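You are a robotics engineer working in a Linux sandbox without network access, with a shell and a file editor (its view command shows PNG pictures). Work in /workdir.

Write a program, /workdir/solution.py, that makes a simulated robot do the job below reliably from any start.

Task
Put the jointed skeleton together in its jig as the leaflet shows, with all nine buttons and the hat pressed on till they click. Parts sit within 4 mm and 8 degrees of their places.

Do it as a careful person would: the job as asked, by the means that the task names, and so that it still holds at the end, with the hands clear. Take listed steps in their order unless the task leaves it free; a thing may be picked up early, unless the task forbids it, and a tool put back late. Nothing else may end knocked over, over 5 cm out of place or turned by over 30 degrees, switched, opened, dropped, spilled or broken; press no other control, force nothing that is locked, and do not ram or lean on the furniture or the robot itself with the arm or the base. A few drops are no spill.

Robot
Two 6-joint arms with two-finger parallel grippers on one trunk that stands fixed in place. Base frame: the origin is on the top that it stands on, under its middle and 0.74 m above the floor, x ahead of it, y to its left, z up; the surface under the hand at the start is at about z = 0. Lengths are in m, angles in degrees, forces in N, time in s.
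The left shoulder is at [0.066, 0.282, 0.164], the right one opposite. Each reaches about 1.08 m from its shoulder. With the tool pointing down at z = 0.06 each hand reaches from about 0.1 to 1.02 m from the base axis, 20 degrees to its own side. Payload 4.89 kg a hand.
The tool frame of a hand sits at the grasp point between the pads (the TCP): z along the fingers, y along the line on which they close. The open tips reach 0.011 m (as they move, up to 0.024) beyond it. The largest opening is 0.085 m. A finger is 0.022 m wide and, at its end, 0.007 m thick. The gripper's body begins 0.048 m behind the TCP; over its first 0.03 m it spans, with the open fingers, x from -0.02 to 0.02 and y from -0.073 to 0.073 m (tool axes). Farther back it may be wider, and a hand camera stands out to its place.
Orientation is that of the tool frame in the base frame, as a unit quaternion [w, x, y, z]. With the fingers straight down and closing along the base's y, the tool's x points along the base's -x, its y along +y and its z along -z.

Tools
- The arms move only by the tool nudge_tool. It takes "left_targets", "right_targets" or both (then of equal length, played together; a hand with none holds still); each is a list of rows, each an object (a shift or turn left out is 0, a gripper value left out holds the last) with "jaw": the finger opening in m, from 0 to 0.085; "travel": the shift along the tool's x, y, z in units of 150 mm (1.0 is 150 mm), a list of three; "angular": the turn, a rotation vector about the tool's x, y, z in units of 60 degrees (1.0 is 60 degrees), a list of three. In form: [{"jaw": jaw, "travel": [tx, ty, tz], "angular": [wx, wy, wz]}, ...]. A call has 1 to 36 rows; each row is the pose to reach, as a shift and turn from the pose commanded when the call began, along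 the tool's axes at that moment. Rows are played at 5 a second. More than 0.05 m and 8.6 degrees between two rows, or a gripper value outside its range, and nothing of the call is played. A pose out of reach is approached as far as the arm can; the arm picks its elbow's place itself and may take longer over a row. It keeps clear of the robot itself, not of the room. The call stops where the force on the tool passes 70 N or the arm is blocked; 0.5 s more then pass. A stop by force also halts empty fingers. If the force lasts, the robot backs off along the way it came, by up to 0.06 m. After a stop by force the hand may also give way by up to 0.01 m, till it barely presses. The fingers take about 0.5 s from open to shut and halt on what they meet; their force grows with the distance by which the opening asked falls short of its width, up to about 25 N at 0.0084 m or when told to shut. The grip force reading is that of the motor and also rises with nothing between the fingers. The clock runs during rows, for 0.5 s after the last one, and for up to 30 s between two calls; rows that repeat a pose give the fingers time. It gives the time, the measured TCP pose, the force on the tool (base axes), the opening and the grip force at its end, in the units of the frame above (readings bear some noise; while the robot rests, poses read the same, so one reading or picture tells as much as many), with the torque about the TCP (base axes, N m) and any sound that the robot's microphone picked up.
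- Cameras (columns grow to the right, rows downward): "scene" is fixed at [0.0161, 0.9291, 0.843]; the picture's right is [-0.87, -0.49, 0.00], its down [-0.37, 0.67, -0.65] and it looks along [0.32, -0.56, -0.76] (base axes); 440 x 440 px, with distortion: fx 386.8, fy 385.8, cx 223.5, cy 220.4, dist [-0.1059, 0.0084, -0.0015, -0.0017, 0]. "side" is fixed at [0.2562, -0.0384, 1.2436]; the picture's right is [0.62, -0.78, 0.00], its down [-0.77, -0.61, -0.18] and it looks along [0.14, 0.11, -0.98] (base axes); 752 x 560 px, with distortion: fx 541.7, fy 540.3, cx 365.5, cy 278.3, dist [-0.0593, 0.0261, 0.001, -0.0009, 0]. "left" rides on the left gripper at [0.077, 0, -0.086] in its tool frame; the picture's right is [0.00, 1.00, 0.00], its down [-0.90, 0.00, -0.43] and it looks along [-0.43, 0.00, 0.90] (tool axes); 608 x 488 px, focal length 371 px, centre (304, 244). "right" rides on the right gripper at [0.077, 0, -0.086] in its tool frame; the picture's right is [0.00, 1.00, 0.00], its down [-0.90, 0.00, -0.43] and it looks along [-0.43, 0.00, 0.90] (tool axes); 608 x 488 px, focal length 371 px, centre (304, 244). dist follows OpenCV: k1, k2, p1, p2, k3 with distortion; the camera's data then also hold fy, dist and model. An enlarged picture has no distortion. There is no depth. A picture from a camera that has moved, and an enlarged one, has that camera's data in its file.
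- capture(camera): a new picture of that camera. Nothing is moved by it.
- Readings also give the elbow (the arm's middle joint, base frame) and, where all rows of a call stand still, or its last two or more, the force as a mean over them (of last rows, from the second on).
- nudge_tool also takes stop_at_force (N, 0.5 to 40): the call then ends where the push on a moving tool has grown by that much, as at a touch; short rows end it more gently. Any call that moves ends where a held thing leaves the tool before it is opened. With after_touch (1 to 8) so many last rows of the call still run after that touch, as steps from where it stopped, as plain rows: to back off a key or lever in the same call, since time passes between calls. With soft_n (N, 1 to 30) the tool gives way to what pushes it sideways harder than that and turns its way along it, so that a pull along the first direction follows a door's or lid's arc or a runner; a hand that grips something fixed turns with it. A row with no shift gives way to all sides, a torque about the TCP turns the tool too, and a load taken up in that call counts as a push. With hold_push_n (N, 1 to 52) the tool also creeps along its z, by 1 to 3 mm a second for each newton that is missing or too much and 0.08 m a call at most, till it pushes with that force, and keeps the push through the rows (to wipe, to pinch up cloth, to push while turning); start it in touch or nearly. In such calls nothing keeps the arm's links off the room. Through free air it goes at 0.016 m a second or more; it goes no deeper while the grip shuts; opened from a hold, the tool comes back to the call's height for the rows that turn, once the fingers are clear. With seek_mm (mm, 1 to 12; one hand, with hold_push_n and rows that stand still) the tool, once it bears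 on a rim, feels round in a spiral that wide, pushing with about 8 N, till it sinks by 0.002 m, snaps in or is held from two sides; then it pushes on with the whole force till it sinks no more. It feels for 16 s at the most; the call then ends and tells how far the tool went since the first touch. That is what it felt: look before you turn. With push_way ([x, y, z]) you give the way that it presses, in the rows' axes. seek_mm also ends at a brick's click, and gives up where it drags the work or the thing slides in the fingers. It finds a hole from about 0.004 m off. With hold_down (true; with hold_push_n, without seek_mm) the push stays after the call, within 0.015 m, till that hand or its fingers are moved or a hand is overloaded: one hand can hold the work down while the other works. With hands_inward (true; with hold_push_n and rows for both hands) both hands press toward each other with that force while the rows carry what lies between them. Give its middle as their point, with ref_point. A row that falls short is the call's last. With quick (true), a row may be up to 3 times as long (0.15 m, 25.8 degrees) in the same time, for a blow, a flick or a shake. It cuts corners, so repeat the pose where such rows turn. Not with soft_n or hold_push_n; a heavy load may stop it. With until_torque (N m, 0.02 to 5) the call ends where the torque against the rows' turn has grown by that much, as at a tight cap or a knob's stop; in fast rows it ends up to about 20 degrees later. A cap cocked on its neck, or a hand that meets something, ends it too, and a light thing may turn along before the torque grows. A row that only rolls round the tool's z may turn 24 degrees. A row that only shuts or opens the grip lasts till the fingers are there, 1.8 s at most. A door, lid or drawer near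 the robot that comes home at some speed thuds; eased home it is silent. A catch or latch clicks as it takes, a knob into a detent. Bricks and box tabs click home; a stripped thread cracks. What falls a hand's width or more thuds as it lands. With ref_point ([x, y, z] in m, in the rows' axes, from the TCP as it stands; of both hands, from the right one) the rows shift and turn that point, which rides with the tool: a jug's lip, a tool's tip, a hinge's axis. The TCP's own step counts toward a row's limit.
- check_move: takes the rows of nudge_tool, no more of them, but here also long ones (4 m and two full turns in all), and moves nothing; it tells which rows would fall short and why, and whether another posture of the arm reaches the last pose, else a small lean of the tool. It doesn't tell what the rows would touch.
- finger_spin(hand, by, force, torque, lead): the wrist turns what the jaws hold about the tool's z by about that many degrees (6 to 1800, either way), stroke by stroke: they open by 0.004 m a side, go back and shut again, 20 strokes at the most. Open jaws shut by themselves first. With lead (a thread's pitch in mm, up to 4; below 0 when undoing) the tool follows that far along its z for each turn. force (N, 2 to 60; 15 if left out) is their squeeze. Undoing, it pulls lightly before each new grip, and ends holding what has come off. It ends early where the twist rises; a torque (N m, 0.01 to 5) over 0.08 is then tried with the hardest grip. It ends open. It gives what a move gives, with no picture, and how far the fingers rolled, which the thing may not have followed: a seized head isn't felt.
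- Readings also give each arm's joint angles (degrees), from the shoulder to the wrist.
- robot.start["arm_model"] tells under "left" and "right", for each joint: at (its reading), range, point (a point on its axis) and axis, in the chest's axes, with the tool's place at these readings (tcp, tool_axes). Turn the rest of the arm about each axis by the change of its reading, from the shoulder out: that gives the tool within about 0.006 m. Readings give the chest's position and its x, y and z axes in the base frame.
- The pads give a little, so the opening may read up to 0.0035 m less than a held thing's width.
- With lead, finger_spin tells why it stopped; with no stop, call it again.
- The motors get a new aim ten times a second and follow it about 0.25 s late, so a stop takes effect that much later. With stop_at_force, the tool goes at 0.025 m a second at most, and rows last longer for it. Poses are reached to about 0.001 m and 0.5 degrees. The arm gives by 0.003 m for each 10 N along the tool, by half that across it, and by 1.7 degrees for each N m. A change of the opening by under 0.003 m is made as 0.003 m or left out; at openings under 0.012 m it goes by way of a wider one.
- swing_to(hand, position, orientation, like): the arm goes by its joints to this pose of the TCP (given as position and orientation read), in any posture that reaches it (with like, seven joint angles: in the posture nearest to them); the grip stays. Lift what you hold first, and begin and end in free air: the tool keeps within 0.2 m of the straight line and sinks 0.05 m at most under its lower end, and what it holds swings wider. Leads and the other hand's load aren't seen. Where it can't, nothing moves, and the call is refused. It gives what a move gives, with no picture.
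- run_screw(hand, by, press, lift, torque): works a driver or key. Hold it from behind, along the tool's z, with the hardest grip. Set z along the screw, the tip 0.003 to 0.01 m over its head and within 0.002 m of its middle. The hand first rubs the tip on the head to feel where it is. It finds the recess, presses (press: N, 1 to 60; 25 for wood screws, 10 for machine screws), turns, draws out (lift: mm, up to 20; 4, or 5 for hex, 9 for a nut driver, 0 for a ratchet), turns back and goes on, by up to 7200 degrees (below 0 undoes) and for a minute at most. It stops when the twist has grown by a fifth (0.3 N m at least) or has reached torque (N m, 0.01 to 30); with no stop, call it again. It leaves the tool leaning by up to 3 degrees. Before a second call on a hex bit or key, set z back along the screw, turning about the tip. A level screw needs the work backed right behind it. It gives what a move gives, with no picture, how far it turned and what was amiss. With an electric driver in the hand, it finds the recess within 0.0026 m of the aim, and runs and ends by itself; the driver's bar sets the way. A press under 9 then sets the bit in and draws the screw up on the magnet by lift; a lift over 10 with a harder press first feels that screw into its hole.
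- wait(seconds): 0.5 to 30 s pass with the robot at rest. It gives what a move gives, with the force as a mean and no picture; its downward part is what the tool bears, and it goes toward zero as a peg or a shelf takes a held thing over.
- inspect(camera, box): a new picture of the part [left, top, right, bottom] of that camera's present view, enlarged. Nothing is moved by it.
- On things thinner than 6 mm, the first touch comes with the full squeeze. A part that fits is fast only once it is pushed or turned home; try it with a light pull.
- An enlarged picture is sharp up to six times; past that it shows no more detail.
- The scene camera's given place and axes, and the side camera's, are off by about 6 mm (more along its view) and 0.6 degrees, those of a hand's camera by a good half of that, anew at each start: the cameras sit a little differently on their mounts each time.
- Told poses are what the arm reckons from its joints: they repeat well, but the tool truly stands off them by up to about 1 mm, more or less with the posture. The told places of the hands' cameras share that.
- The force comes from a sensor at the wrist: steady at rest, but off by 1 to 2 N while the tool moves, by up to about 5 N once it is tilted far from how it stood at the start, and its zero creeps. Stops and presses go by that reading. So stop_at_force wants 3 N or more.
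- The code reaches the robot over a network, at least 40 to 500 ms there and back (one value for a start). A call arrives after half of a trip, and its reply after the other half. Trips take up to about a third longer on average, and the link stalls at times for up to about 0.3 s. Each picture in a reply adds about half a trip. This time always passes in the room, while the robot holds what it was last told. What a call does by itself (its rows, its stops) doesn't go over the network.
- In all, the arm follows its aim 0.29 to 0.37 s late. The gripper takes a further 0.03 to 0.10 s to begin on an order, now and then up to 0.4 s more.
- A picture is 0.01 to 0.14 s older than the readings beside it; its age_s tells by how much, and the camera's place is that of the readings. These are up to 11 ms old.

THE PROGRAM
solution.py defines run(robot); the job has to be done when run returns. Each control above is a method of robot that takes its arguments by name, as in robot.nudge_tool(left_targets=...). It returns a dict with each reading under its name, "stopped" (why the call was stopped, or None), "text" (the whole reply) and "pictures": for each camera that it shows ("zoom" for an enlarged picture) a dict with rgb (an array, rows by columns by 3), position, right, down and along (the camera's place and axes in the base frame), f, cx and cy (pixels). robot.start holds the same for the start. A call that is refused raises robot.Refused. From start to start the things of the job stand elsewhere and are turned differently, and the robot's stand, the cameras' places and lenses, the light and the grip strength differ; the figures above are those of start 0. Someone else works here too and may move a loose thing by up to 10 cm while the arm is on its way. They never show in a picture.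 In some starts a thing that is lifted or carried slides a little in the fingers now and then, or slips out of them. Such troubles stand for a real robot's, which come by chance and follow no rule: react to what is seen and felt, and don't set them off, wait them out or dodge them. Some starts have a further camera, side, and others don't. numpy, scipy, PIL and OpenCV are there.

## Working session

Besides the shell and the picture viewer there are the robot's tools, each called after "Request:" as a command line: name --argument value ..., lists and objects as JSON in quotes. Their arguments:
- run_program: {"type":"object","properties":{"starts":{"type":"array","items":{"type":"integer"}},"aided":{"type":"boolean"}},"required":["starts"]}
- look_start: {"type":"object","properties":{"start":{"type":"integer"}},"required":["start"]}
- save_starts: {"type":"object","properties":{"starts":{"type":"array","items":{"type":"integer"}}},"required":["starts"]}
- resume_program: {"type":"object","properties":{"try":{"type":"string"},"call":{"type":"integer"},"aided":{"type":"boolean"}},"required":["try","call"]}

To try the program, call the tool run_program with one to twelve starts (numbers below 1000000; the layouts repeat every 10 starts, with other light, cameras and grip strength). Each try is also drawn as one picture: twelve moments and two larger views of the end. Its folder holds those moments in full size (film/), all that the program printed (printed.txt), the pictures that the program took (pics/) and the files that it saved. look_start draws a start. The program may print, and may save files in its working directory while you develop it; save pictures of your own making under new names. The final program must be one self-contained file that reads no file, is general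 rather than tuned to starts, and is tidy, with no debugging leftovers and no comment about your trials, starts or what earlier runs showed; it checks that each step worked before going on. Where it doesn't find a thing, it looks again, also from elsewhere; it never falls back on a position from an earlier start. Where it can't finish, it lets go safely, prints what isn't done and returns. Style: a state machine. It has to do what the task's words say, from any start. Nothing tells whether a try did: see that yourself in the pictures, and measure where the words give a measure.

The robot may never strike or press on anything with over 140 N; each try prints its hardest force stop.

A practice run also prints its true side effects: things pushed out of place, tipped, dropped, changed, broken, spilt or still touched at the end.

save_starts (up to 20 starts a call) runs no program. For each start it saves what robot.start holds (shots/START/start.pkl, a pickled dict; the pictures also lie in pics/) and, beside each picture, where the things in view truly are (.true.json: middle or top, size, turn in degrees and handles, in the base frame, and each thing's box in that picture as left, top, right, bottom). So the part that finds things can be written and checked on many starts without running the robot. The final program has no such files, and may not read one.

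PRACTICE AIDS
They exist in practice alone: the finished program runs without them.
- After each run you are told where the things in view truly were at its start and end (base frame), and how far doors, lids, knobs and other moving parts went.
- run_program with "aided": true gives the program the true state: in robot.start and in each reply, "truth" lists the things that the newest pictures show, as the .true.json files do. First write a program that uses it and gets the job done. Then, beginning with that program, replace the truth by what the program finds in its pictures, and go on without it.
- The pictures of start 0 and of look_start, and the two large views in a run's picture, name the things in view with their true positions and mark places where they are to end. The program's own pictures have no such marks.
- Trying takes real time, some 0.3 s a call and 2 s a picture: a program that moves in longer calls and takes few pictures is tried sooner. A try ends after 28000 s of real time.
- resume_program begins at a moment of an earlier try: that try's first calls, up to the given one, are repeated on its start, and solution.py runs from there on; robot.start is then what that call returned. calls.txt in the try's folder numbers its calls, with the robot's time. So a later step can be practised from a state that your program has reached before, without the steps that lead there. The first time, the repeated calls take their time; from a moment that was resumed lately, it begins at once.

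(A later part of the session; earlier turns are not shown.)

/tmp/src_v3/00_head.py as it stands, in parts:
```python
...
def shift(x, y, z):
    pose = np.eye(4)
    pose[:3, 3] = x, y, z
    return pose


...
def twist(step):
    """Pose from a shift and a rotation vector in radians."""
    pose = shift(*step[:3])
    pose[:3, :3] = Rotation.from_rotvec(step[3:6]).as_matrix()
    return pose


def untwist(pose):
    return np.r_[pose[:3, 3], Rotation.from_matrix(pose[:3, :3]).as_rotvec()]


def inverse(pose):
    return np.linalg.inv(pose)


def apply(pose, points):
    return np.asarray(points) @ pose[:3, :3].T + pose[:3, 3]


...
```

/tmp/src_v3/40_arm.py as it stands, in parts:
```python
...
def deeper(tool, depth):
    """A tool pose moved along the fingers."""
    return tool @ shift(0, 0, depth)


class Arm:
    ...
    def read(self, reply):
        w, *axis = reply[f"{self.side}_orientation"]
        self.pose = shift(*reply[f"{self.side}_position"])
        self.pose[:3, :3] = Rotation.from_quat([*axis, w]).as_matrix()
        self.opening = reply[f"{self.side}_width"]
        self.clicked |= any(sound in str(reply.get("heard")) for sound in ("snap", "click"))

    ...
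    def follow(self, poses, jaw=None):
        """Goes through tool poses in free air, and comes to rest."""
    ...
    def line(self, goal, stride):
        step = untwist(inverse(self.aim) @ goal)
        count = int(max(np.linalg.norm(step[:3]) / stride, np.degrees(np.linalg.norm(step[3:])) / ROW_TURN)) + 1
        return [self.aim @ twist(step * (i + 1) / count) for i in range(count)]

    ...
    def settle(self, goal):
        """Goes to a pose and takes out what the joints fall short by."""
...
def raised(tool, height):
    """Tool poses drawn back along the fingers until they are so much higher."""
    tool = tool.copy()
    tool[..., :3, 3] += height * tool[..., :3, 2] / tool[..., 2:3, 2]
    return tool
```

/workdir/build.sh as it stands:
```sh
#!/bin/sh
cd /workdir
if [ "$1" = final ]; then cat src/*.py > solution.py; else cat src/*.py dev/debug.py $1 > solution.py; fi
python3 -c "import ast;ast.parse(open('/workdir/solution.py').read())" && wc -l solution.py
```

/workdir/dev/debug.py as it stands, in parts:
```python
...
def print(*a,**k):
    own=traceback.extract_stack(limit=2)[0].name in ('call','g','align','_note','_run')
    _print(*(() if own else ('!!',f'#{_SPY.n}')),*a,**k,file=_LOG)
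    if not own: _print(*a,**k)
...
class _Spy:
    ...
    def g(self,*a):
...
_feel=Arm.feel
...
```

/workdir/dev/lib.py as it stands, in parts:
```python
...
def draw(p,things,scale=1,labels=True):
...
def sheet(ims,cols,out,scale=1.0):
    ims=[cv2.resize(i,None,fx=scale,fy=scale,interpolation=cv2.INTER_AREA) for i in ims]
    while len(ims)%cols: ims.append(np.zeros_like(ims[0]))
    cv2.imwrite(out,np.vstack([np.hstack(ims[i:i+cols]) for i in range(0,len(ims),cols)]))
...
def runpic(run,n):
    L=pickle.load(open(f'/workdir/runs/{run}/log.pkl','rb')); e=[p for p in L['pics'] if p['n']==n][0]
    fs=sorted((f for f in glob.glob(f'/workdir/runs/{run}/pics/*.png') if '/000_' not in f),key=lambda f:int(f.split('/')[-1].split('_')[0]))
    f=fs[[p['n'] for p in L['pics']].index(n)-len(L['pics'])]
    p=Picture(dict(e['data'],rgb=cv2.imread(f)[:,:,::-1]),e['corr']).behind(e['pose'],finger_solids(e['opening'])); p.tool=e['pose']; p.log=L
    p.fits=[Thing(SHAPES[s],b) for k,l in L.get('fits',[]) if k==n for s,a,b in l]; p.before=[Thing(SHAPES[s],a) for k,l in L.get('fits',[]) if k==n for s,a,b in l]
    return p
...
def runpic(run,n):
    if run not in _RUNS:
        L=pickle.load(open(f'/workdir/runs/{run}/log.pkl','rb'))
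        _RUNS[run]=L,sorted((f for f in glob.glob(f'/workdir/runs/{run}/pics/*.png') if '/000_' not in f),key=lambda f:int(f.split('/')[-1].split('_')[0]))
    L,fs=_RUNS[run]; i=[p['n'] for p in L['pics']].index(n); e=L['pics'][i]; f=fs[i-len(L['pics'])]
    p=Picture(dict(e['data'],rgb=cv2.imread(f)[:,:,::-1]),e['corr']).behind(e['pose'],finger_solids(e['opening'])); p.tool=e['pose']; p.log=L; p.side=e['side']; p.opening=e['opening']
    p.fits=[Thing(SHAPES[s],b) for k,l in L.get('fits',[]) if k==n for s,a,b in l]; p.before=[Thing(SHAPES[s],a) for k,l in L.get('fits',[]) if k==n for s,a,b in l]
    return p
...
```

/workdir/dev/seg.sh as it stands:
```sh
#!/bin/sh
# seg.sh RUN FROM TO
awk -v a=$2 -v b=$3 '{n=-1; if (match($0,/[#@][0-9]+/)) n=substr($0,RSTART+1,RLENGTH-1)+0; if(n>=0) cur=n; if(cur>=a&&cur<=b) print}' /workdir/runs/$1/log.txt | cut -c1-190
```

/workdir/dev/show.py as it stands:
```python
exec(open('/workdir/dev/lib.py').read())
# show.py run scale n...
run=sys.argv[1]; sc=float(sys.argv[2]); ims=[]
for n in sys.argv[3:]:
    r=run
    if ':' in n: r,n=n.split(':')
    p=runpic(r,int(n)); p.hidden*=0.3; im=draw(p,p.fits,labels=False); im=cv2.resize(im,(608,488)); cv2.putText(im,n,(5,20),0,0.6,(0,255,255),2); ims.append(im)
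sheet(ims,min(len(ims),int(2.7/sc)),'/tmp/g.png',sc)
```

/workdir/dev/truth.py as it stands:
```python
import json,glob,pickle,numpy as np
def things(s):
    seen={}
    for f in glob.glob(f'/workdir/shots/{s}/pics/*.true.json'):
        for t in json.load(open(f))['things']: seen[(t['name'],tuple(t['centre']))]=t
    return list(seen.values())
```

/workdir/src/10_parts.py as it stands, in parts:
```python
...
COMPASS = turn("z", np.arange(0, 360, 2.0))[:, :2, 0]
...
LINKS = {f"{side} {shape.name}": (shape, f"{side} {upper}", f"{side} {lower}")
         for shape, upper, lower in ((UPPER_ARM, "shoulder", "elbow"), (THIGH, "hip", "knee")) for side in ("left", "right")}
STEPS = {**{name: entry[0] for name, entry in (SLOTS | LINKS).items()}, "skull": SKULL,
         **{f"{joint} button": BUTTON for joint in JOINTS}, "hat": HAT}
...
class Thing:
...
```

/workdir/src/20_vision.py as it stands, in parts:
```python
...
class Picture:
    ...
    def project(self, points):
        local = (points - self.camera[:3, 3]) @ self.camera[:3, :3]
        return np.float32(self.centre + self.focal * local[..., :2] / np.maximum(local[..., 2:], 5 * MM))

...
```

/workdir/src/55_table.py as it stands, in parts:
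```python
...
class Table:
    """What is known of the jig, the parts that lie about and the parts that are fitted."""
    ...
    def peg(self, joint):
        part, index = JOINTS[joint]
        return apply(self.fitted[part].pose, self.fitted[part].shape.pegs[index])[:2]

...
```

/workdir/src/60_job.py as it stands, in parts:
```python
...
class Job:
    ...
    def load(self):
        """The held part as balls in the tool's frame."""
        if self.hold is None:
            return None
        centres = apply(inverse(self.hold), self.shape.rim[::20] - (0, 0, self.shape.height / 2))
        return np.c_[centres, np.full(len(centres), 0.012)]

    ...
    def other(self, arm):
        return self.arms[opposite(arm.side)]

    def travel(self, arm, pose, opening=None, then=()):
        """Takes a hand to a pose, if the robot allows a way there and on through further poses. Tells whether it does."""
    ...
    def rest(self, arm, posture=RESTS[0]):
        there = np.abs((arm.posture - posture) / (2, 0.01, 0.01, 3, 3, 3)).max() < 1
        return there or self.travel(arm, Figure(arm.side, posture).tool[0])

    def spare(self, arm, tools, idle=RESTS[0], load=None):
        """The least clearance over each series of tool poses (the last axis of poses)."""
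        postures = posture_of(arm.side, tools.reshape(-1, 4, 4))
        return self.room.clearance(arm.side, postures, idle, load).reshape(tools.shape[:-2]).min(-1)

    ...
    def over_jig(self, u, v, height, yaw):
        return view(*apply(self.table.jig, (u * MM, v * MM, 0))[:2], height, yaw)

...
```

View /tmp/g.png

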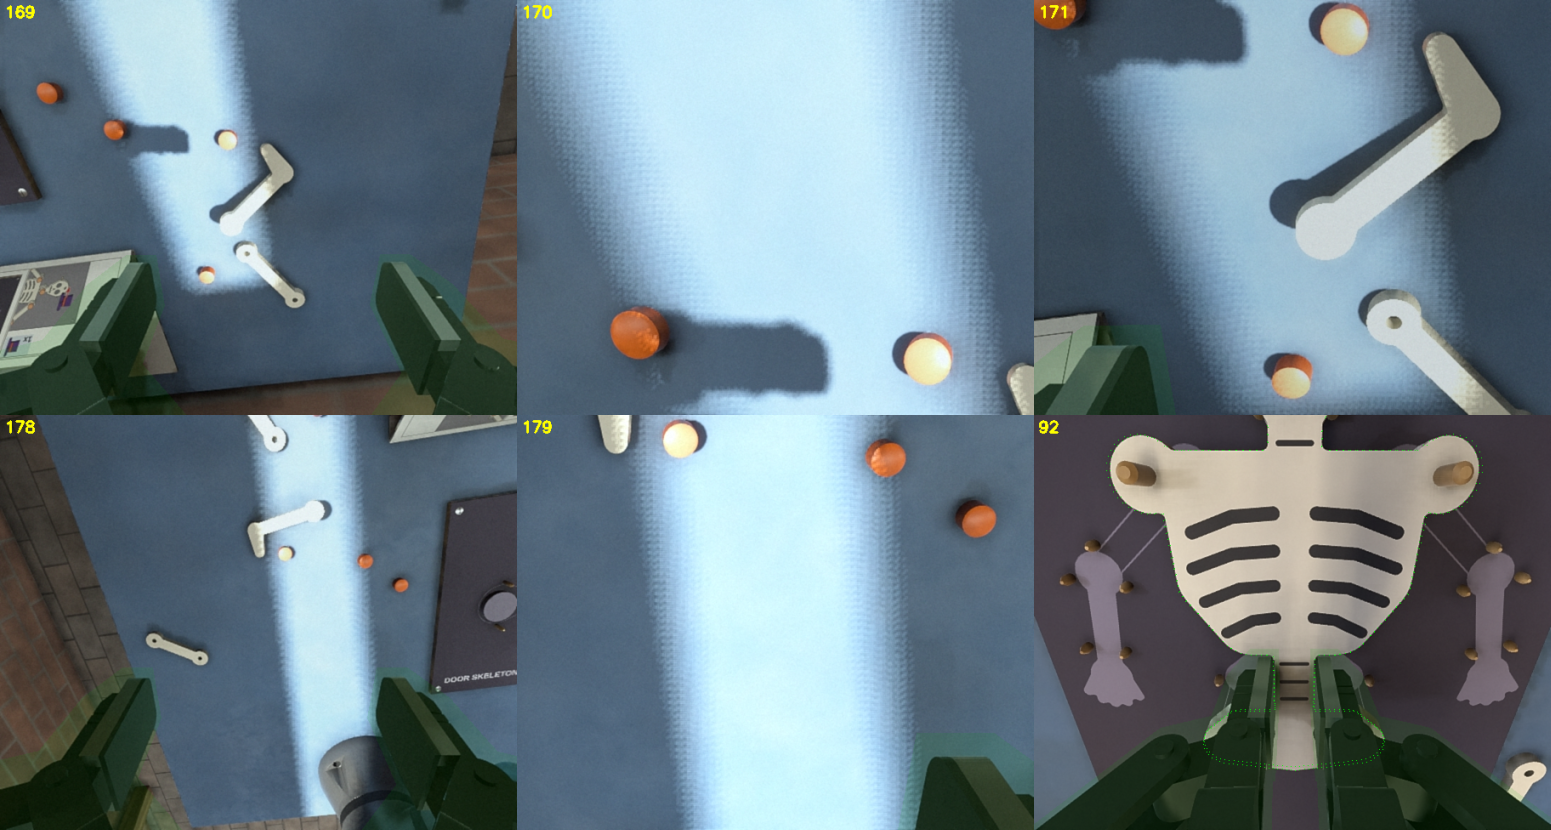

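```bash
cd /workdir && sh dev/seg.sh 022_start69 280 400 | grep -v "remeasure/\(upper\|forearm\|right shin\)" | cut -c1-130
```

```text
    pic#280 check/assembly: d=[0.36 0.45 0.16] rot=[-0.02 -0.02  0.23] match=0.98 share=0.40
    pic#280 check/upper arm: d=[ 0.58  0.45 -1.53] rot=[ 0.61  0.81 -0.05] match=0.94 share=1.00
    pic#280 check/upper arm: d=[ 0.01  0.45 -0.02] rot=[ 0.   -0.   -0.04] match=0.94 share=1.00
[564.9s @280 637s] left thigh: left at (389.1,-367.6,0.0 y97.3 t0.0) offers=3 lean=0 w=14 idle=60.0 cost=1.2
    pic#283 approach/thigh: d=[-0.87  0.6   0.08] rot=[0.   0.01 0.27] match=1.00 share=1.00
    pic#283 approach/thigh: d=[-0.6   0.6  -0.95] rot=[-0.    0.77  0.26] match=1.00 share=1.00
    #288 l n=5 [6] -> p=[ 389.6 -366.2   24.8] F=[-0.2, 0.3, 0.0] w=0.0208  
       short -0.5 side [-0.17 -0.69]
    pic#293 sight/thigh: d=[ 0.48 -0.49  0.71] rot=[0.1  0.34 0.24] match=0.93 share=0.42
    pic#293 sight/thigh: d=[-0.01 -0.44  1.66] rot=[ 1.61 -0.24  0.21] match=0.93 share=0.43
    pic#293 sight/assembly: d=[-0.58 -0.02  0.14] rot=[-0.09 -0.08  0.33] match=0.96 share=0.28
    #295 l n=10 [7] -> p=[305.2 -21.4  51.8] F=[-0.4, -1.3, -0.5] w=0.0137  STOP
       short 11.8 side [0.05 0.35]
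!! #295 left thigh: the part doesn't go down on its seat
  #297 recover -> carry
    pic#300 sight/thigh: d=[ 0.59 -0.15  0.43] rot=[ 0.   -0.32  0.32] match=0.69 share=0.43
    pic#300 sight/thigh: d=[-0.3   0.09  0.7 ] rot=[ 0.09 -4.85 -0.26] match=0.81 share=0.43
!! #300 left thigh: the part doesn't lie right in the fingers
  #302 recover -> set_aside
    #307 l n=12 [3] -> p=[ 320.2 -269.9   31.1] F=[-0.5, 0.3, 0.1] w=0.0137  STOP
       short 13.8 side [-0.33  0.61]
  #309 set_aside -> choose
    pic#313 remeasure/assembly: d=[-0.3   1.37  0.09] rot=[0.08 0.07 0.53] match=0.91 share=0.87
    pic#313 remeasure/rib cage: d=[-0.11  0.25 -0.07] rot=[-0.   -0.   -0.18] match=1.00 share=0.83
    pic#313 remeasure/left shin: d=[-0.03  2.03 -0.  ] rot=[-0.01  0.01  1.83] match=0.84 share=1.00
  #313 measure -> choose
[626.7s @313 680s] left thigh: right at (320.0,-270.0,0.0 y-106.3 t0.0) offers=3 lean=0 w=14 idle=60.0 cost=1.4
    pic#319 approach/thigh: d=[ 1.43 -0.03  0.22] rot=[ 0.    0.01 -0.91] match=1.00 share=0.99
    pic#319 approach/thigh: d=[ 1.44 -0.03  0.09] rot=[-0.22  0.19 -0.9 ] match=1.00 share=0.99
    #322 r n=5 [6] -> p=[ 318.4 -269.4   24.9] F=[-0.6, -0.2, -0.1] w=0.0208  
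       short -0.4 side [-0.27 -0.16]
    pic#327 sight/thigh: d=[ 0.13 -0.34  0.05] rot=[0.04 0.23 0.01] match=0.88 share=0.42
    pic#327 sight/thigh: d=[ 0.21 -0.37 -0.05] rot=[1.21 0.33 0.11] match=0.87 share=0.42
    pic#327 sight/assembly: d=[-0.91  0.36  0.02] rot=[-0.12  0.08  0.19] match=0.95 share=0.30
    #330 r n=10 [7] -> p=[305.6 -20.5  51.3] F=[-1.2, -0.1, 1.0] w=0.0137  STOP
       short 11.4 side [-0.04  0.12]
!! #330 left thigh: the part doesn't go down on its seat
  #332 recover -> carry
    pic#335 sight/thigh: d=[0.95 0.26 0.47] rot=[-0.    0.16 -0.3 ] match=0.83 share=0.42
    pic#335 sight/thigh: d=[ 0.25  0.3  -0.04] rot=[-0.13 -3.23 -0.42] match=0.83 share=0.42
    pic#335 sight/assembly: d=[-0.87  0.47  0.23] rot=[-0.13  0.04  0.19] match=0.95 share=0.29
    #337 r n=10 [7] -> p=[306.3 -20.2  51.5] F=[-0.3, 0.6, 0.7] w=0.0137  STOP
       short 11.4 side [0.55 0.3 ]
!! #337 left thigh: the part doesn't go down on its seat
  #339 recover -> carry
    pic#342 sight/thigh: d=[-0.15 -0.24  0.16] rot=[-0.02 -0.42 -0.01] match=0.85 share=0.42
    pic#342 sight/thigh: d=[-0.58 -0.24  0.95] rot=[-0.3  -0.92 -0.05] match=0.82 share=0.42
    pic#342 sight/assembly: d=[-0.8   0.41  0.25] rot=[-0.14  0.05  0.19] match=0.93 share=0.30
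    #347 r n=10 [7] -> p=[305.6 -18.6  51.5] F=[0.0, 0.3, 0.7] w=0.0137  STOP
       short 11.3 side [ 0.05 -0.81]
!! #347 left thigh: the part doesn't go down on its seat
  #349 recover -> set_aside
    #353 r n=12 [3] -> p=[ 320.7 -269.7   28.2] F=[-1.2, 0.5, 0.1] w=0.0137  STOP
       short 10.7 side [-0.08 -0.15]
  #355 set_aside -> choose
    pic#358 remeasure/assembly: d=[0.04 0.99 0.3 ] rot=[ 0.05 -0.03  0.19] match=0.94 share=0.89
    pic#358 remeasure/rib cage: d=[ 0.05  0.05 -0.03] rot=[-0.    0.    0.07] match=1.00 share=0.83
    pic#358 remeasure/left shin: d=[0.08 1.75 0.01] rot=[-0.    0.    0.17] match=0.83 share=1.00
  #358 measure -> choose
[691.2s @358 740s] left thigh: right at (320.0,-270.0,0.0 y-106.7 t0.0) offers=3 lean=0 w=14 idle=60.0 cost=1.1
    pic#362 approach/thigh: d=[ 1.46 -0.3  -0.02] rot=[0.   0.   0.13] match=1.00 share=1.00
    pic#362 approach/thigh: d=[ 1.49 -0.31 -0.13] rot=[-0.18  0.07  0.14] match=1.00 share=1.00
    #367 r n=5 [6] -> p=[ 321.9 -270.5   24.9] F=[-0.9, 0.1, 0.6] w=0.0208  
       short -0.4 side [-0.51 -0.24]
    pic#372 sight/thigh: d=[ 0.07 -0.11  0.01] rot=[-0.02  0.03 -0.31] match=0.90 share=0.41
    pic#372 sight/thigh: d=[ 0.1  -0.1  -0.06] rot=[-0.49  0.04 -0.35] match=0.89 share=0.41
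    pic#372 sight/assembly: d=[-0.83  0.59  0.38] rot=[-0.13  0.02  0.22] match=0.93 share=0.30
    #376 r n=10 [7] -> p=[304.7 -19.5  51.7] F=[-1.0, 0.8, 2.1] w=0.0137  STOP
       short 12.2 side [0.26 0.29]
!! #376 left thigh: the part doesn't go down on its seat
  #378 recover -> carry
    pic#381 sight/thigh: d=[1.02 0.33 0.51] rot=[-0.04  0.12 -0.13] match=0.82 share=0.43
    pic#381 sight/thigh: d=[0.2  0.33 0.23] rot=[-0.33 -3.48 -0.21] match=0.82 share=0.42
    pic#381 sight/assembly: d=[-0.89  0.61  0.51] rot=[0.02 0.13 0.34] match=0.85 share=0.29
    #386 r n=10 [7] -> p=[306.4 -19.   57. ] F=[-0.5, 1.1, 1.0] w=0.0137  STOP
       short 17.1 side [ 0.09 -0.1 ]
!! #386 left thigh: the part doesn't go down on its seat
  #388 recover -> carry
    pic#391 sight/thigh: d=[-0.66 -0.74  0.12] rot=[0.03 0.69 0.78] match=0.65 share=0.42
    pic#391 sight/thigh: d=[-1.68 -0.39 -2.18] rot=[0.14 4.36 0.2 ] match=0.88 share=0.39
    pic#391 sight/assembly: d=[-0.76  0.61  0.35] rot=[0.02 0.14 0.33] match=0.83 share=0.31
    #396 r n=10 [7] -> p=[305.  -20.9  49.6] F=[-0.6, 1.1, 1.2] w=0.0137  STOP
       short 11.8 side [0.3  0.63]
!! #396 left thigh: the part doesn't go down on its seat
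  #398 recover -> set_aside
```

```bash
cd /workdir && grep -n "left shin" runs/022_start69/log.txt | cut -c1-150;  python3 -c "
import pickle
L=pickle.load(open('runs/022_start69/log.pkl','rb'));print([p['n'] for p in L['pics'] if 140<p['n']<440])"; cat dev/crop.py
```

```text
61:[401.9s @175 531s] left shin: left at (673.7,317.3,0.0 y-156.8 t0.0) offers=0 lean=15 w=14 idle=60.0 cost=11.5
62:    pic#181 approach/left shin: d=[ 0.23 -0.22 -0.05] rot=[-0.01  0.01 -0.04] match=0.98 share=1.00
63:    pic#181 approach/left shin: d=[ 0.53 -0.21 -0.9 ] rot=[ 0.42  0.53 -0.18] match=0.97 share=1.00
69:[422.4s @191 544s] left shin: left at (437.5,397.9,0.0 y-111.8 t0.0) offers=3 lean=0 w=14 idle=60.0 cost=0.5
70:    pic#194 approach/left shin: d=[-0.75  1.01 -0.03] rot=[0.   0.   0.27] match=0.99 share=1.00
71:    pic#194 approach/left shin: d=[-0.58  1.02 -0.63] rot=[0.85 0.65 0.22] match=0.99 share=1.00
74:    pic#202 sight/left shin: d=[ 0.06 -0.51 -0.6 ] rot=[ 0.   -0.01 -0.13] match=0.95 share=0.55
75:    pic#202 sight/left shin: d=[ 0.27 -0.49 -1.11] rot=[ 0.36  0.39 -0.2 ] match=0.95 share=0.54
80:    pic#210 check/left shin: d=[-0.13 -0.39 -0.6 ] rot=[ 0.31  0.4  -0.28] match=1.00 share=0.98
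81:    pic#210 check/left shin: d=[-0.29 -0.39 -0.03] rot=[ 0.   -0.   -0.27] match=1.00 share=0.98
99:    pic#237 remeasure/left shin: d=[-0.02  0.02 -0.01] rot=[ 0.   -0.    0.03] match=1.00 share=1.00
153:    pic#313 remeasure/left shin: d=[-0.03  2.03 -0.  ] rot=[-0.01  0.01  1.83] match=0.84 share=1.00
191:    pic#358 remeasure/left shin: d=[0.08 1.75 0.01] rot=[-0.    0.    0.17] match=0.83 share=1.00
229:    pic#407 remeasure/left shin: d=[ 0.38 -1.23  0.  ] rot=[-0.    0.   -0.74] match=0.85 share=1.00
[143, 151, 157, 167, 175, 181, 194, 202, 210, 216, 226, 234, 237, 240, 250, 258, 264, 271, 280, 283, 293, 300, 313, 319, 327, 335, 342, 358, 362, 372, 381, 391, 407, 414, 424, 433, 438]
exec(open('/workdir/dev/lib.py').read())
# crop.py run x0 y0 x1 y1 scale n...
run=sys.argv[1]; x0,y0,x1,y1,sc=map(int,sys.argv[2:7]); ims=[]
for n in sys.argv[7:]:
    r=run
    if ':' in n: r,n=n.split(':')
    p=runpic(r,int(n)); p.hidden*=0.3; p.rgb=255*(p.rgb/255)**0.75; im=draw(p,p.fits,scale=sc,labels=False)[y0*sc:y1*sc,x0*sc:x1*sc].copy(); cv2.putText(im,n,(5,20),0,0.6,(0,255,255),2); ims.append(im)
sheet(ims,min(len(ims),max(1,1700//ims[0].shape[1])),'/tmp/g.png')
```

```bash
cd /workdir && sh dev/seg.sh 022_start69 400 436 | grep -v "remeasure/\(upper\|forearm\|right shin\)" | cut -c1-130; python3 dev/show.py 022_start69 0.85 293 300 313 342 407 433
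```

```text
    #402 r n=12 [3] -> p=[ 317.3 -269.3   26.6] F=[-0.8, 0.4, 0.7] w=0.0137  STOP
       short 11.5 side [-0.36  0.28]
  #404 set_aside -> choose
    pic#407 remeasure/assembly: d=[-0.05  0.9   0.06] rot=[0.01 0.03 0.25] match=0.91 share=0.89
    pic#407 remeasure/rib cage: d=[-0.    0.03 -0.03] rot=[-0.    0.   -0.03] match=1.00 share=0.83
    pic#407 remeasure/left shin: d=[ 0.38 -1.23  0.  ] rot=[-0.    0.   -0.74] match=0.85 share=1.00
  #407 measure -> choose
[774.5s @407 808s] left thigh: left at (320.0,-270.0,0.0 y73.3 t0.0) offers=3 lean=0 w=14 idle=105.0 cost=2.9
    pic#414 approach/thigh: d=[ 0.   -1.16 -0.01] rot=[0.   0.01 0.49] match=1.00 share=1.00
    pic#414 approach/thigh: d=[ 0.29 -1.18 -1.02] rot=[-0.23  0.72  0.48] match=1.00 share=1.00
    #419 l n=5 [6] -> p=[ 320.3 -269.1   24.8] F=[-0.5, 0.1, 0.6] w=0.0204  
       short -0.5 side [-0.04 -0.2 ]
    pic#424 sight/thigh: d=[ 0.19  0.24 -0.08] rot=[-0.03  0.34  0.04] match=0.97 share=0.42
    pic#424 sight/thigh: d=[ 0.39  0.22 -0.5 ] rot=[-0.25  0.61  0.06] match=0.98 share=0.42
    pic#424 sight/assembly: d=[1.76 0.27 0.28] rot=[-0.   -0.09  0.59] match=0.95 share=0.37
    #429 l n=10 [7] -> p=[305.4 -19.8  41.4] F=[0.3, -1.3, 6.0] w=0.0137  
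       short 2.2 side [-0.16 -0.11]
    pic#433 check/assembly: d=[1.67 0.12 0.2 ] rot=[ 0.1  -0.08  0.65] match=0.89 share=0.44
    pic#433 check/thigh: d=[-0.84  0.14 -1.01] rot=[-0.14  0.64 -0.22] match=0.95 share=1.00
    pic#433 check/thigh: d=[-1.16  0.15 -0.  ] rot=[-0.    0.   -0.23] match=0.95 share=1.00
[810.4s @433 837s] right thigh: left at (559.3,328.4,0.0 y86.9 t0.0) offers=3 lean=0 w=14 idle=60.0 cost=3.9
```

View /tmp/g.png

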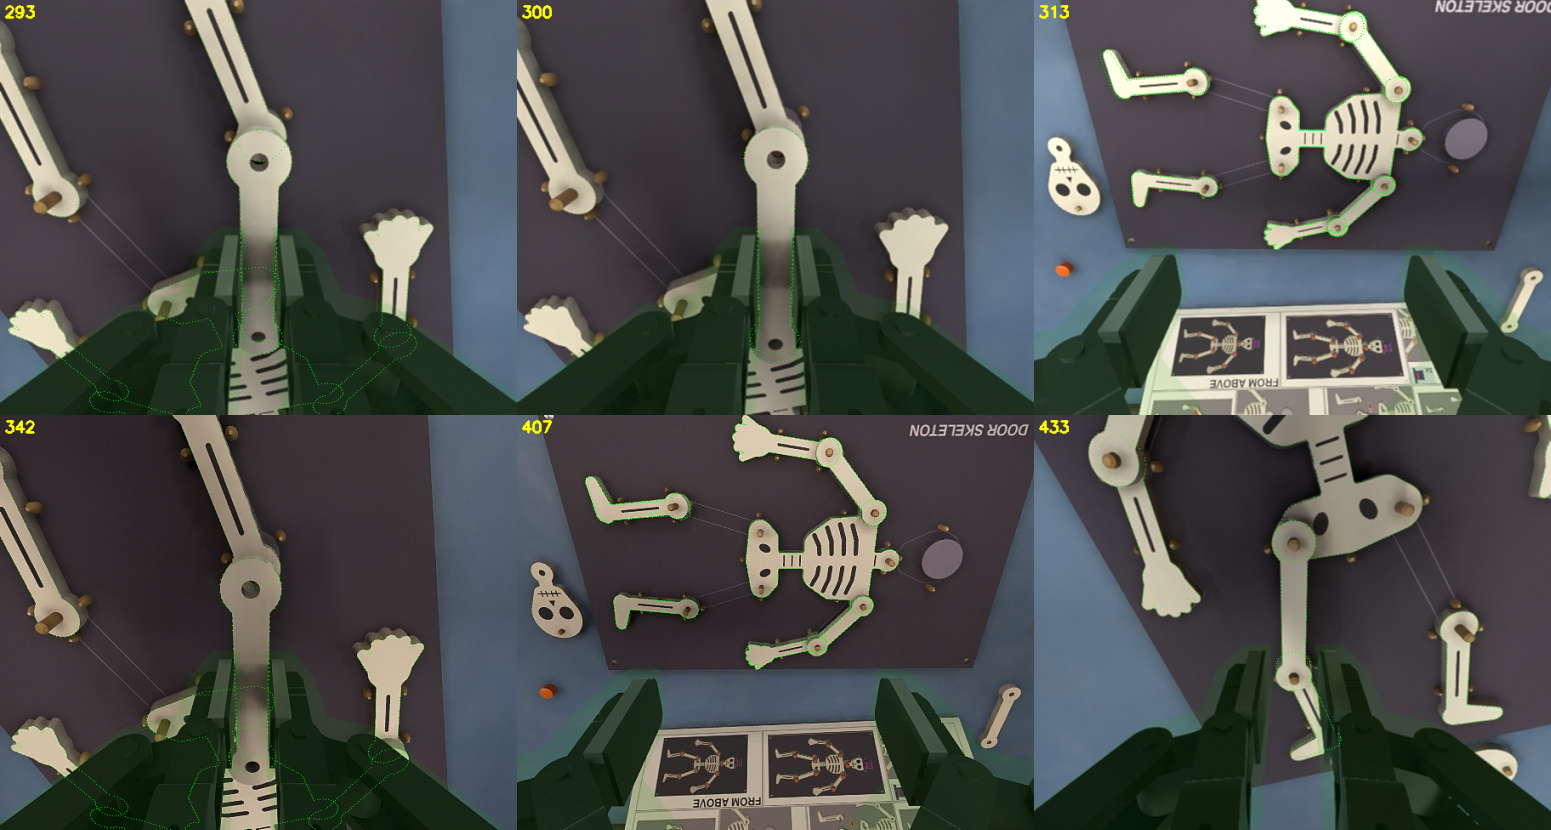

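```bash
cd /workdir && cat > /tmp/a.py <<'EOF'
exec(open('/workdir/dev/lib.py').read())
ims=[]
for run,n in (('022_start69',293),('021_start55',278),('021_start55',288),('022_start69',327),('022_start69',372),('022_start69',424)):
    p=runpic(run,n); p.hidden*=0.0; t=p.fits[0]; b=p.before[0]; p.rgb=255*(p.rgb/255)**0.7
    im=draw(p,[t],scale=4,labels=False); col=[]
    for h in sorted([(0,.041,.008),(0,-.041,.008)],key=lambda h:p.project(apply(t.pose,h))[1]):
        for u in (p.project(apply(t.pose,np.c_[0.00335*COMPASS[::10],np.zeros(18)]+h))+0.5)*4-0.5: cv2.circle(im,(int(u[0]+.5),int(u[1]+.5)),1,(0,255,0),-1)
        x,y=np.int32(p.project(apply(t.pose,h))*4); col.append(im[y-190:y+170,x-135:x+135])
    ims.append(np.vstack(col))
sheet(ims,6,'/tmp/g.png')
EOF
python3 /tmp/a.py
```

```text
(no output)
```

View /tmp/g.png

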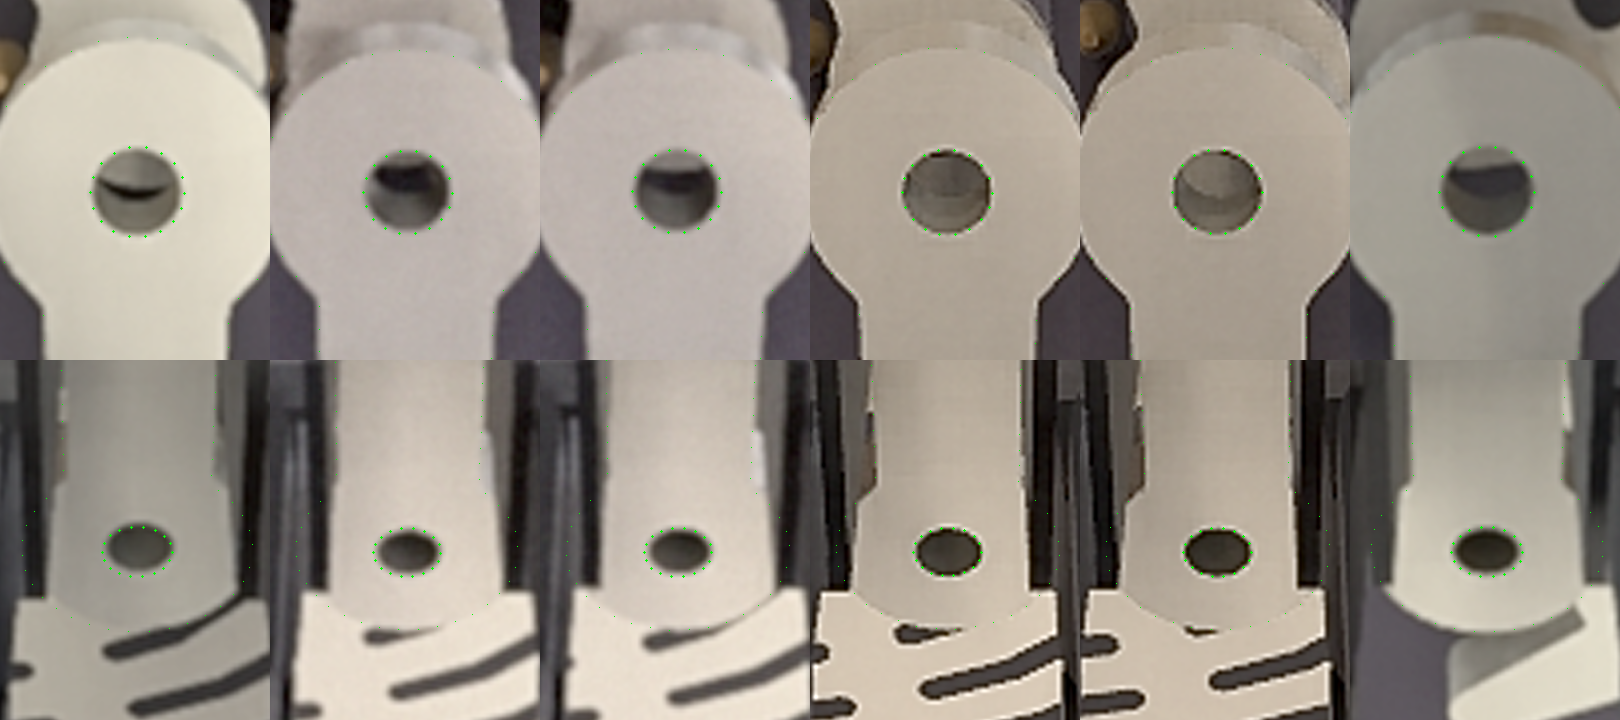

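```bash
cd /workdir && cat > /tmp/a.py <<'EOF'
exec(open('/workdir/dev/lib.py').read())
np.set_printoptions(precision=1,suppress=True,linewidth=200)
rows={}
for run in sorted(glob.glob('runs/02[12]_*')):
    L=pickle.load(open(run+'/log.pkl','rb')); ks=sorted(L['states']); out=[]
    for step in LINKS:
        Ss=[L['states'][k] for k in ks if list(STEPS).index(step)==len(L['states'][k]['fitted'])]
        if not Ss: continue
        S=Ss[1] if step=='left upper arm' else Ss[0]
        T=Table(); T.jig=S['jig']; T.fitted={k:Thing(STEPS[k],v) for k,v in S['fitted'].items()}
        a,b=(T.peg(j) for j in LINKS[step][1:]); out.append(np.linalg.norm(a-b)*1e3-(66 if 'arm' in step else 82))
    print(run[5:],np.array(out)); rows[run]=out
print(np.mean([r for r in rows.values() if len(r)==4],0),np.std([r for r in rows.values() if len(r)==4],0))
EOF
python3 /tmp/a.py; sh dev/seg.sh 022_start67 0 700 | grep -B6 -A8 "doesn't go down"; sh dev/seg.sh 022_start66 0 700 | grep -B6 -A3 "hip button: the part doesn"
```

```text
021_start50 [1.2 0.1 1.  0.3]
021_start51 []
021_start52 [-0.7  0.4 -0.  -0.1]
021_start53 [ 0.9 -0.2  0.6 -0.5]
021_start54 [-0.4  0.4 -0.5 -0. ]
021_start55 [ 0.5  0.5 -0.  -0.3]
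021_start56 [-0.5 -0.4 -1.  -0.9]
021_start57 [ 0.4 -0.6 -0.2 -0.8]
021_start58 [-0.3 -0.1  0.7  0. ]
021_start59 [-0.1 -0.2 -0.2 -0.3]
022_start50 []
022_start51 [ 0.4  0.3  0.5 -0.5]
022_start52 []
022_start63 [-0.3  0.1  0.  -0. ]
022_start64 [0.8 0.4 0.4 0.1]
022_start65 [ 0.4  0.4  1.  -0. ]
022_start66 [0.8 0.  1.1 0.9]
022_start67 [ 1.1  0.4  0.7 -0.2]
022_start68 [-0.2  0.2  0.1  0. ]
022_start69 [ 0.5 -0.2 -0.3  0.7]
[ 0.3  0.1  0.2 -0.1] [0.6 0.3 0.6 0.4]
       short 0.1 side [0.28 0.16]
    pic#316 sight/button: d=[-0.65 -0.52  0.01] rot=[ 0.  0. -0.] match=1.00 share=0.48
    pic#316 sight/button: d=[-0.97 -0.51  0.35] rot=[ 0.2   0.53 -0.  ] match=1.00 share=0.48
    pic#316 sight/assembly: d=[-0.88 -0.39  0.4 ] rot=[-0.08 -0.   -0.19] match=0.84 share=0.32
    #321 l n=6 [7] -> p=[299.3 171.4  56.3] F=[-1.1, -0.9, 1.2] w=0.016  STOP
       short 6.3 side [0.55 0.04]
!! #321 left shoulder button: the part doesn't go down on its seat
  #323 recover -> carry
    pic#326 sight/button: d=[-0.04  0.1   0.03] rot=[-0.  0. -0.] match=1.00 share=0.48
    pic#326 sight/button: d=[-0.48  0.05  0.51] rot=[-0.72  0.64 -0.  ] match=1.00 share=0.48
    pic#326 sight/assembly: d=[-1.25 -0.27  0.44] rot=[-0.03 -0.02 -0.28] match=0.99 share=0.32
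    #331 l n=6 [7] -> p=[298.6 171.9  53.4] F=[-0.9, -0.8, 1.9] w=0.016  STOP
       short 3.5 side [-0.52 -0.35]
    #332 l n=5 [25] -> p=[299.1 171.7  51. ] F=[-5.1, 1.5, 19.3] w=0.016 {'heard': 'snap'} 
       short 6.2 side [-0.52 -0.27]
    pic#478 approach/button: d=[ 0.22  0.1  -0.03] rot=[ 0. -0.  0.] match=1.00 share=1.00
    pic#478 approach/button: d=[ 0.44  0.11 -0.4 ] rot=[ 0.24 -0.53  0.  ] match=1.00 share=1.00
    #482 l n=5 [6] -> p=[ 502.1 -324.4   26.3] F=[0.8, 0.0, 0.6] w=0.0224  
       short -0.5 side [0.41 0.01]
    pic#487 sight/button: d=[-0.82 -0.19 -0.02] rot=[-0.  0.  0.] match=0.06 share=0.36
    pic#487 sight/button: d=[-0.24  4.86  0.1 ] rot=[-0.42  0.13 -0.  ] match=0.33 share=0.48
!! #487 right hip button: the part doesn't lie right in the fingers
  #489 recover -> set_aside
    #493 l n=11 [3] -> p=[ 380.5 -180.2   23.3] F=[0.4, 0.1, 1.8] w=0.0136  STOP
       short 5.0 side [0.11 0.04]
```

```bash
cd /workdir && sh dev/seg.sh 022_start66 482 520 | cut -c1-150; python3 dev/crop.py 022_start66 200 230 410 440 3 487 022_start67:316
```

```text
    #482 l n=5 [6] -> p=[ 502.1 -324.4   26.3] F=[0.8, 0.0, 0.6] w=0.0224  
       short -0.5 side [0.41 0.01]
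    pic#487 sight/button: d=[-0.82 -0.19 -0.02] rot=[-0.  0.  0.] match=0.06 share=0.36
    pic#487 sight/button: d=[-0.24  4.86  0.1 ] rot=[-0.42  0.13 -0.  ] match=0.33 share=0.48
!! #487 right hip button: the part doesn't lie right in the fingers
  #489 recover -> set_aside
    #493 l n=11 [3] -> p=[ 380.5 -180.2   23.3] F=[0.4, 0.1, 1.8] w=0.0136  STOP
       short 5.0 side [0.11 0.04]
  #495 set_aside -> choose
    pic#498 remeasure/assembly: d=[ 0.72 -1.91  1.52] rot=[-0.08 -0.1  -0.31] match=0.91 share=0.78
    pic#498 remeasure/upper arm: d=[ 0.54 -1.01 -0.  ] rot=[-0.   -0.    0.22] match=0.88 share=0.81
    pic#498 remeasure/upper arm: d=[ 0.74  0.91 -0.  ] rot=[ 0.    0.   -0.29] match=0.84 share=0.74
    pic#498 remeasure/thigh: d=[-0.02 -0.6  -0.01] rot=[-0.   -0.    0.58] match=0.91 share=0.88
    pic#498 remeasure/thigh: d=[-0.43  0.12 -0.02] rot=[ 0.   -0.    0.59] match=0.97 share=1.00
    pic#498 remeasure/skull: d=[ 0.19 -0.07 -0.02] rot=[-0.   -0.    0.38] match=0.95 share=0.91
    pic#498 remeasure/rib cage: d=[ 0.04 -0.11 -0.09] rot=[-0.    0.   -0.39] match=1.00 share=0.62
    pic#498 remeasure/forearm: d=[-0.1  -0.6  -0.01] rot=[ 0.    0.   -0.86] match=0.94 share=0.76
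    pic#498 remeasure/forearm: d=[ 0.16  0.86 -0.  ] rot=[ 0.   -0.   -0.21] match=0.95 share=0.79
    pic#498 remeasure/left shin: d=[ 0.55  0.16 -0.01] rot=[ 0.   -0.    0.27] match=1.00 share=0.77
    pic#498 remeasure/right shin: d=[ 0.22 -0.02 -0.  ] rot=[ 0.    0.   -0.23] match=1.00 share=0.77
  #498 measure -> choose
[801.8s @498 925s] right hip button: left at (380.0,-180.0,0.0 y29.5 t0.0) offers=3 lean=0 w=16 idle=60.0 cost=0.7
    pic#501 approach/button: d=[ 1.25 -1.76 -0.03] rot=[ 0. -0. -0.] match=1.00 share=1.00
    pic#501 approach/button: d=[ 1.46 -1.75 -0.41] rot=[ 0.22 -0.34 -0.  ] match=1.00 share=1.00
    #506 l n=5 [6] -> p=[ 378.  -180.3   26.5] F=[0.1, -0.2, 1.6] w=0.0232  
       short -0.3 side [ 0.07 -0.11]
    pic#511 sight/button: d=[ 0.56 -0.78  0.  ] rot=[ 0. -0. -0.] match=1.00 share=0.44
    pic#511 sight/button: d=[ 0.59 -0.8   0.09] rot=[ 0.41 -1.07  0.01] match=1.00 share=0.46
    pic#511 sight/assembly: d=[ 0.36 -1.84  0.64] rot=[-0.03  0.04 -0.31] match=0.95 share=0.45
    #516 l n=6 [7] -> p=[375.1  67.   52.9] F=[0.8, 0.1, 3.3] w=0.0156  STOP
       short 3.8 side [ 0.66 -0.53]
    #517 l n=5 [25] -> p=[375.5  66.4  50.8] F=[-3.3, 2.8, 21.7] w=0.0156 {'heard': 'snap'} 
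       short 6.8 side [ 0.91 -0.07]
```

View /tmp/g.png

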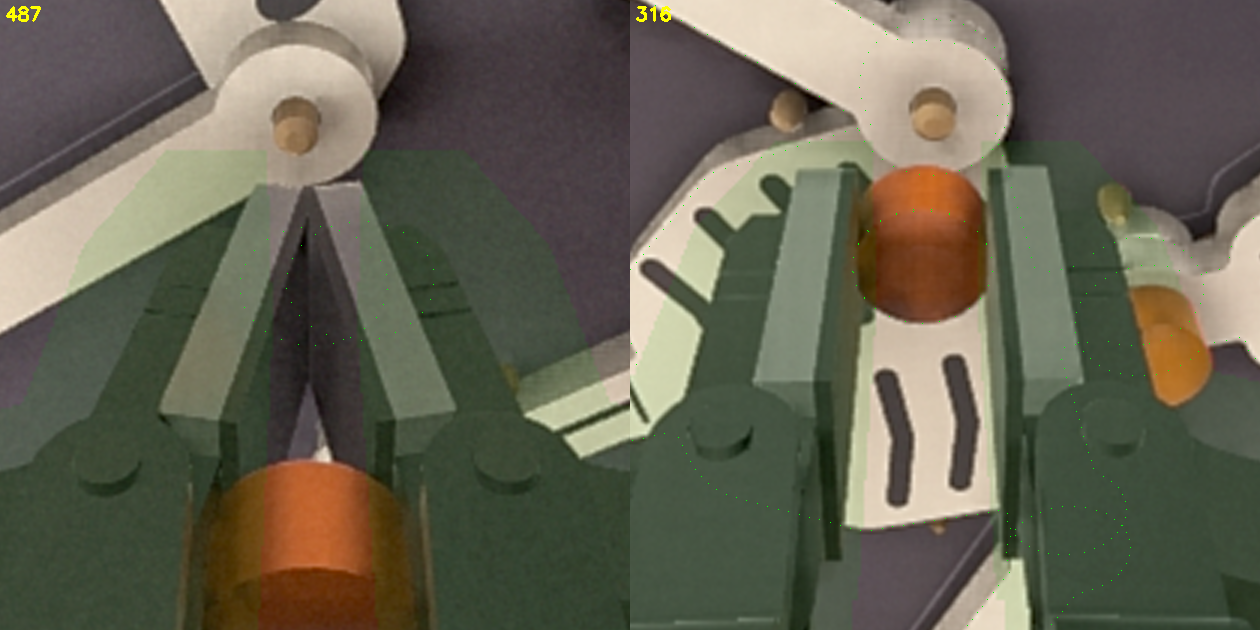

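```bash
cd /workdir && python3 -c "
import pickle
L=pickle.load(open('runs/022_start68/log.pkl','rb'));print(sorted(L['states'])[:4])" && python3 dev/mkresume.py 022_start68 $(python3 -c "
import pickle
L=pickle.load(open('runs/022_start68/log.pkl','rb'));print(sorted(L['states'])[0])") && cat >> /tmp/resume.py <<'EOF'
def _EXTRA(job):
    rng=np.random.default_rng(1); res={}
    def err(arm,goal): e=untwist(inverse(arm.pose)@goal); return e
    def lateral(e): return e*(1,1,0,1,1,1)
    for k in range(24):
        arm=job.arms['left' if k<12 else 'right']; job.rest(job.other(arm))
        goal=job.over_jig(rng.uniform(-70,70),rng.uniform(-200,0),0.062,rng.uniform(-180,180))
        if job.spare(arm,np.array([goal,raised(goal,0.031)]))<0.005: continue
        for name in 'ABCDE':
            if not job.travel(arm,shift(0.03*np.cos(k),0.03*np.sin(k),0)@raised(goal,0.031)): break
            arm.follow([raised(goal,0.031)@twist(rng.normal(size=6)*(.0007,.0007,0,0,0,.005))])
            if name=='A': arm.settle(raised(goal,0.017))
            if name=='B': arm.follow(arm.line(raised(goal,0.017),0.02)); arm.aim0=arm.aim; arm.follow([arm.aim@twist(err(arm,raised(goal,0.017)))])
            if name=='C': arm.follow(arm.line(raised(goal,0.017),0.02))
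            if name=='D':
                arm.follow(arm.line(raised(goal,0.023),0.02)); arm.follow([deeper(arm.aim@twist(err(arm,raised(goal,0.023))),0.006)])
            if name=='E':
                arm.follow(arm.line(raised(goal,0.026),0.02)); arm.follow([deeper(arm.aim@twist(err(arm,raised(goal,0.026))),0.005)]); arm.follow([deeper(arm.aim@twist(0.7*err(arm,raised(goal,0.021))),0.004)])
            e0=err(arm,raised(goal,0.017)); _feel(arm,raised(goal,0.012),7); e1=err(arm,raised(goal,0.012)); _feel(arm,goal,7); e2=err(arm,goal)
            res.setdefault(name,[]).append([np.r_[np.linalg.norm(e[:2])*1e3,np.degrees(abs(e[5])),np.degrees(np.linalg.norm(e[3:5]))] for e in (e0,e1,e2)])
    for name,r in res.items():
        r=np.array(r); _print(name,len(r),'rms',np.sqrt((r**2).mean(0)).ravel(),'max',r.max(0)[:,0])
EOF
./build.sh /tmp/resume.py
```

```text
[74, 94, 115, 133]
1477 solution.py
```

Request:
resume_program --try "022_start68" --call 74

```text
start 68: the program ran to its end; ended at 1162 s after 757 calls; force stops 0; side effects: none; picture: runs/023_start68/film.png
truly, at the start (base frame, m): rib cage middle [0.362, 0.426, 0.011], turned -91.0 degrees; forearm bone middle [0.49, 0.635, 0.011], turned 93.0 degrees; shin bone middle [0.218, 0.523, 0.011], turned -50.0 degrees; forearm bone middle [0.118, -0.099, 0.011], turned -65.0 degrees; shin bone middle [0.276, -0.395, 0.011], turned 57.0 degrees; skull middle [0.447, -0.163, 0.007], turned -29.0 degrees; upper arm bone middle [0.645, 0.468, 0.004], turned 47.0 degrees; thigh bone middle [0.486, 0.342, 0.004], turned 13.0 degrees; upper arm bone middle [0.503, -0.297, 0.004], turned -67.0 degrees; thigh bone middle [0.612, -0.432, 0.004], turned -129.0 degrees; orange button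 middle [0.506, 0.196, 0.006], turned -67.0 degrees; orange button middle [0.517, 0.423, 0.006], turned 39.0 degrees; orange button middle [0.645, -0.319, 0.006], turned -82.0 degrees; orange button middle [0.516, 0.0, 0.006], turned -122.0 degrees; orange button middle [0.271, -0.142, 0.006], turned -45.0 degrees; orange button middle [0.479, -0.352, 0.006], turned -40.0 degrees
truly, at the end (base frame, m): rib cage middle [0.362, 0.426, 0.011], turned -91.0 degrees; forearm bone middle [0.49, 0.635, 0.011], turned 93.0 degrees; shin bone middle [0.218, 0.523, 0.011], turned -50.0 degrees; forearm bone middle [0.118, -0.099, 0.011], turned -65.0 degrees; shin bone middle [0.276, -0.395, 0.011], turned 57.0 degrees; skull middle [0.447, -0.163, 0.007], turned -29.0 degrees; upper arm bone middle [0.645, 0.468, 0.004], turned 47.0 degrees; thigh bone middle [0.486, 0.342, 0.004], turned 13.0 degrees; upper arm bone middle [0.503, -0.297, 0.004], turned -67.0 degrees; thigh bone middle [0.612, -0.432, 0.004], turned -129.0 degrees; orange button middle [0.506, 0.196, 0.006], turned -67.0 degrees; orange button middle [0.309, 0.554, 0.006], turned 3.0 degrees; orange button middle [0.517, 0.423, 0.006], turned 39.0 degrees; orange button middle [0.645, -0.319, 0.006], turned -82.0 degrees; orange button middle [0.516, 0.0, 0.006], turned -122.0 degrees; orange button middle [0.271, -0.142, 0.006], turned -45.0 degrees
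A 21 rms [0.41 0.17 0.22 0.45 0.16 0.21 0.55 0.16 0.21] max [1.02 1.   1.3 ]
B 21 rms [0.55 0.19 0.19 0.57 0.18 0.19 0.58 0.18 0.19] max [0.95 1.2  1.1 ]
C 21 rms [0.77 0.17 0.16 0.74 0.17 0.15 0.79 0.17 0.16] max [1.52 1.52 1.58]
D 21 rms [0.51 0.21 0.19 0.56 0.21 0.19 0.57 0.21 0.19] max [1.22 1.02 1.02]
E 21 rms [0.44 0.22 0.28 0.47 0.22 0.28 0.47 0.22 0.27] max [0.76 0.77 0.83]
Not done: rib cage, left forearm, right forearm, left shin, right shin, left upper arm, right upper arm, left thigh, right thigh, skull, neck button, left shoulder button, right shoulder button, left elbow button, right elbow button, left hip button, right hip button, left knee button, right knee button, hat.
```

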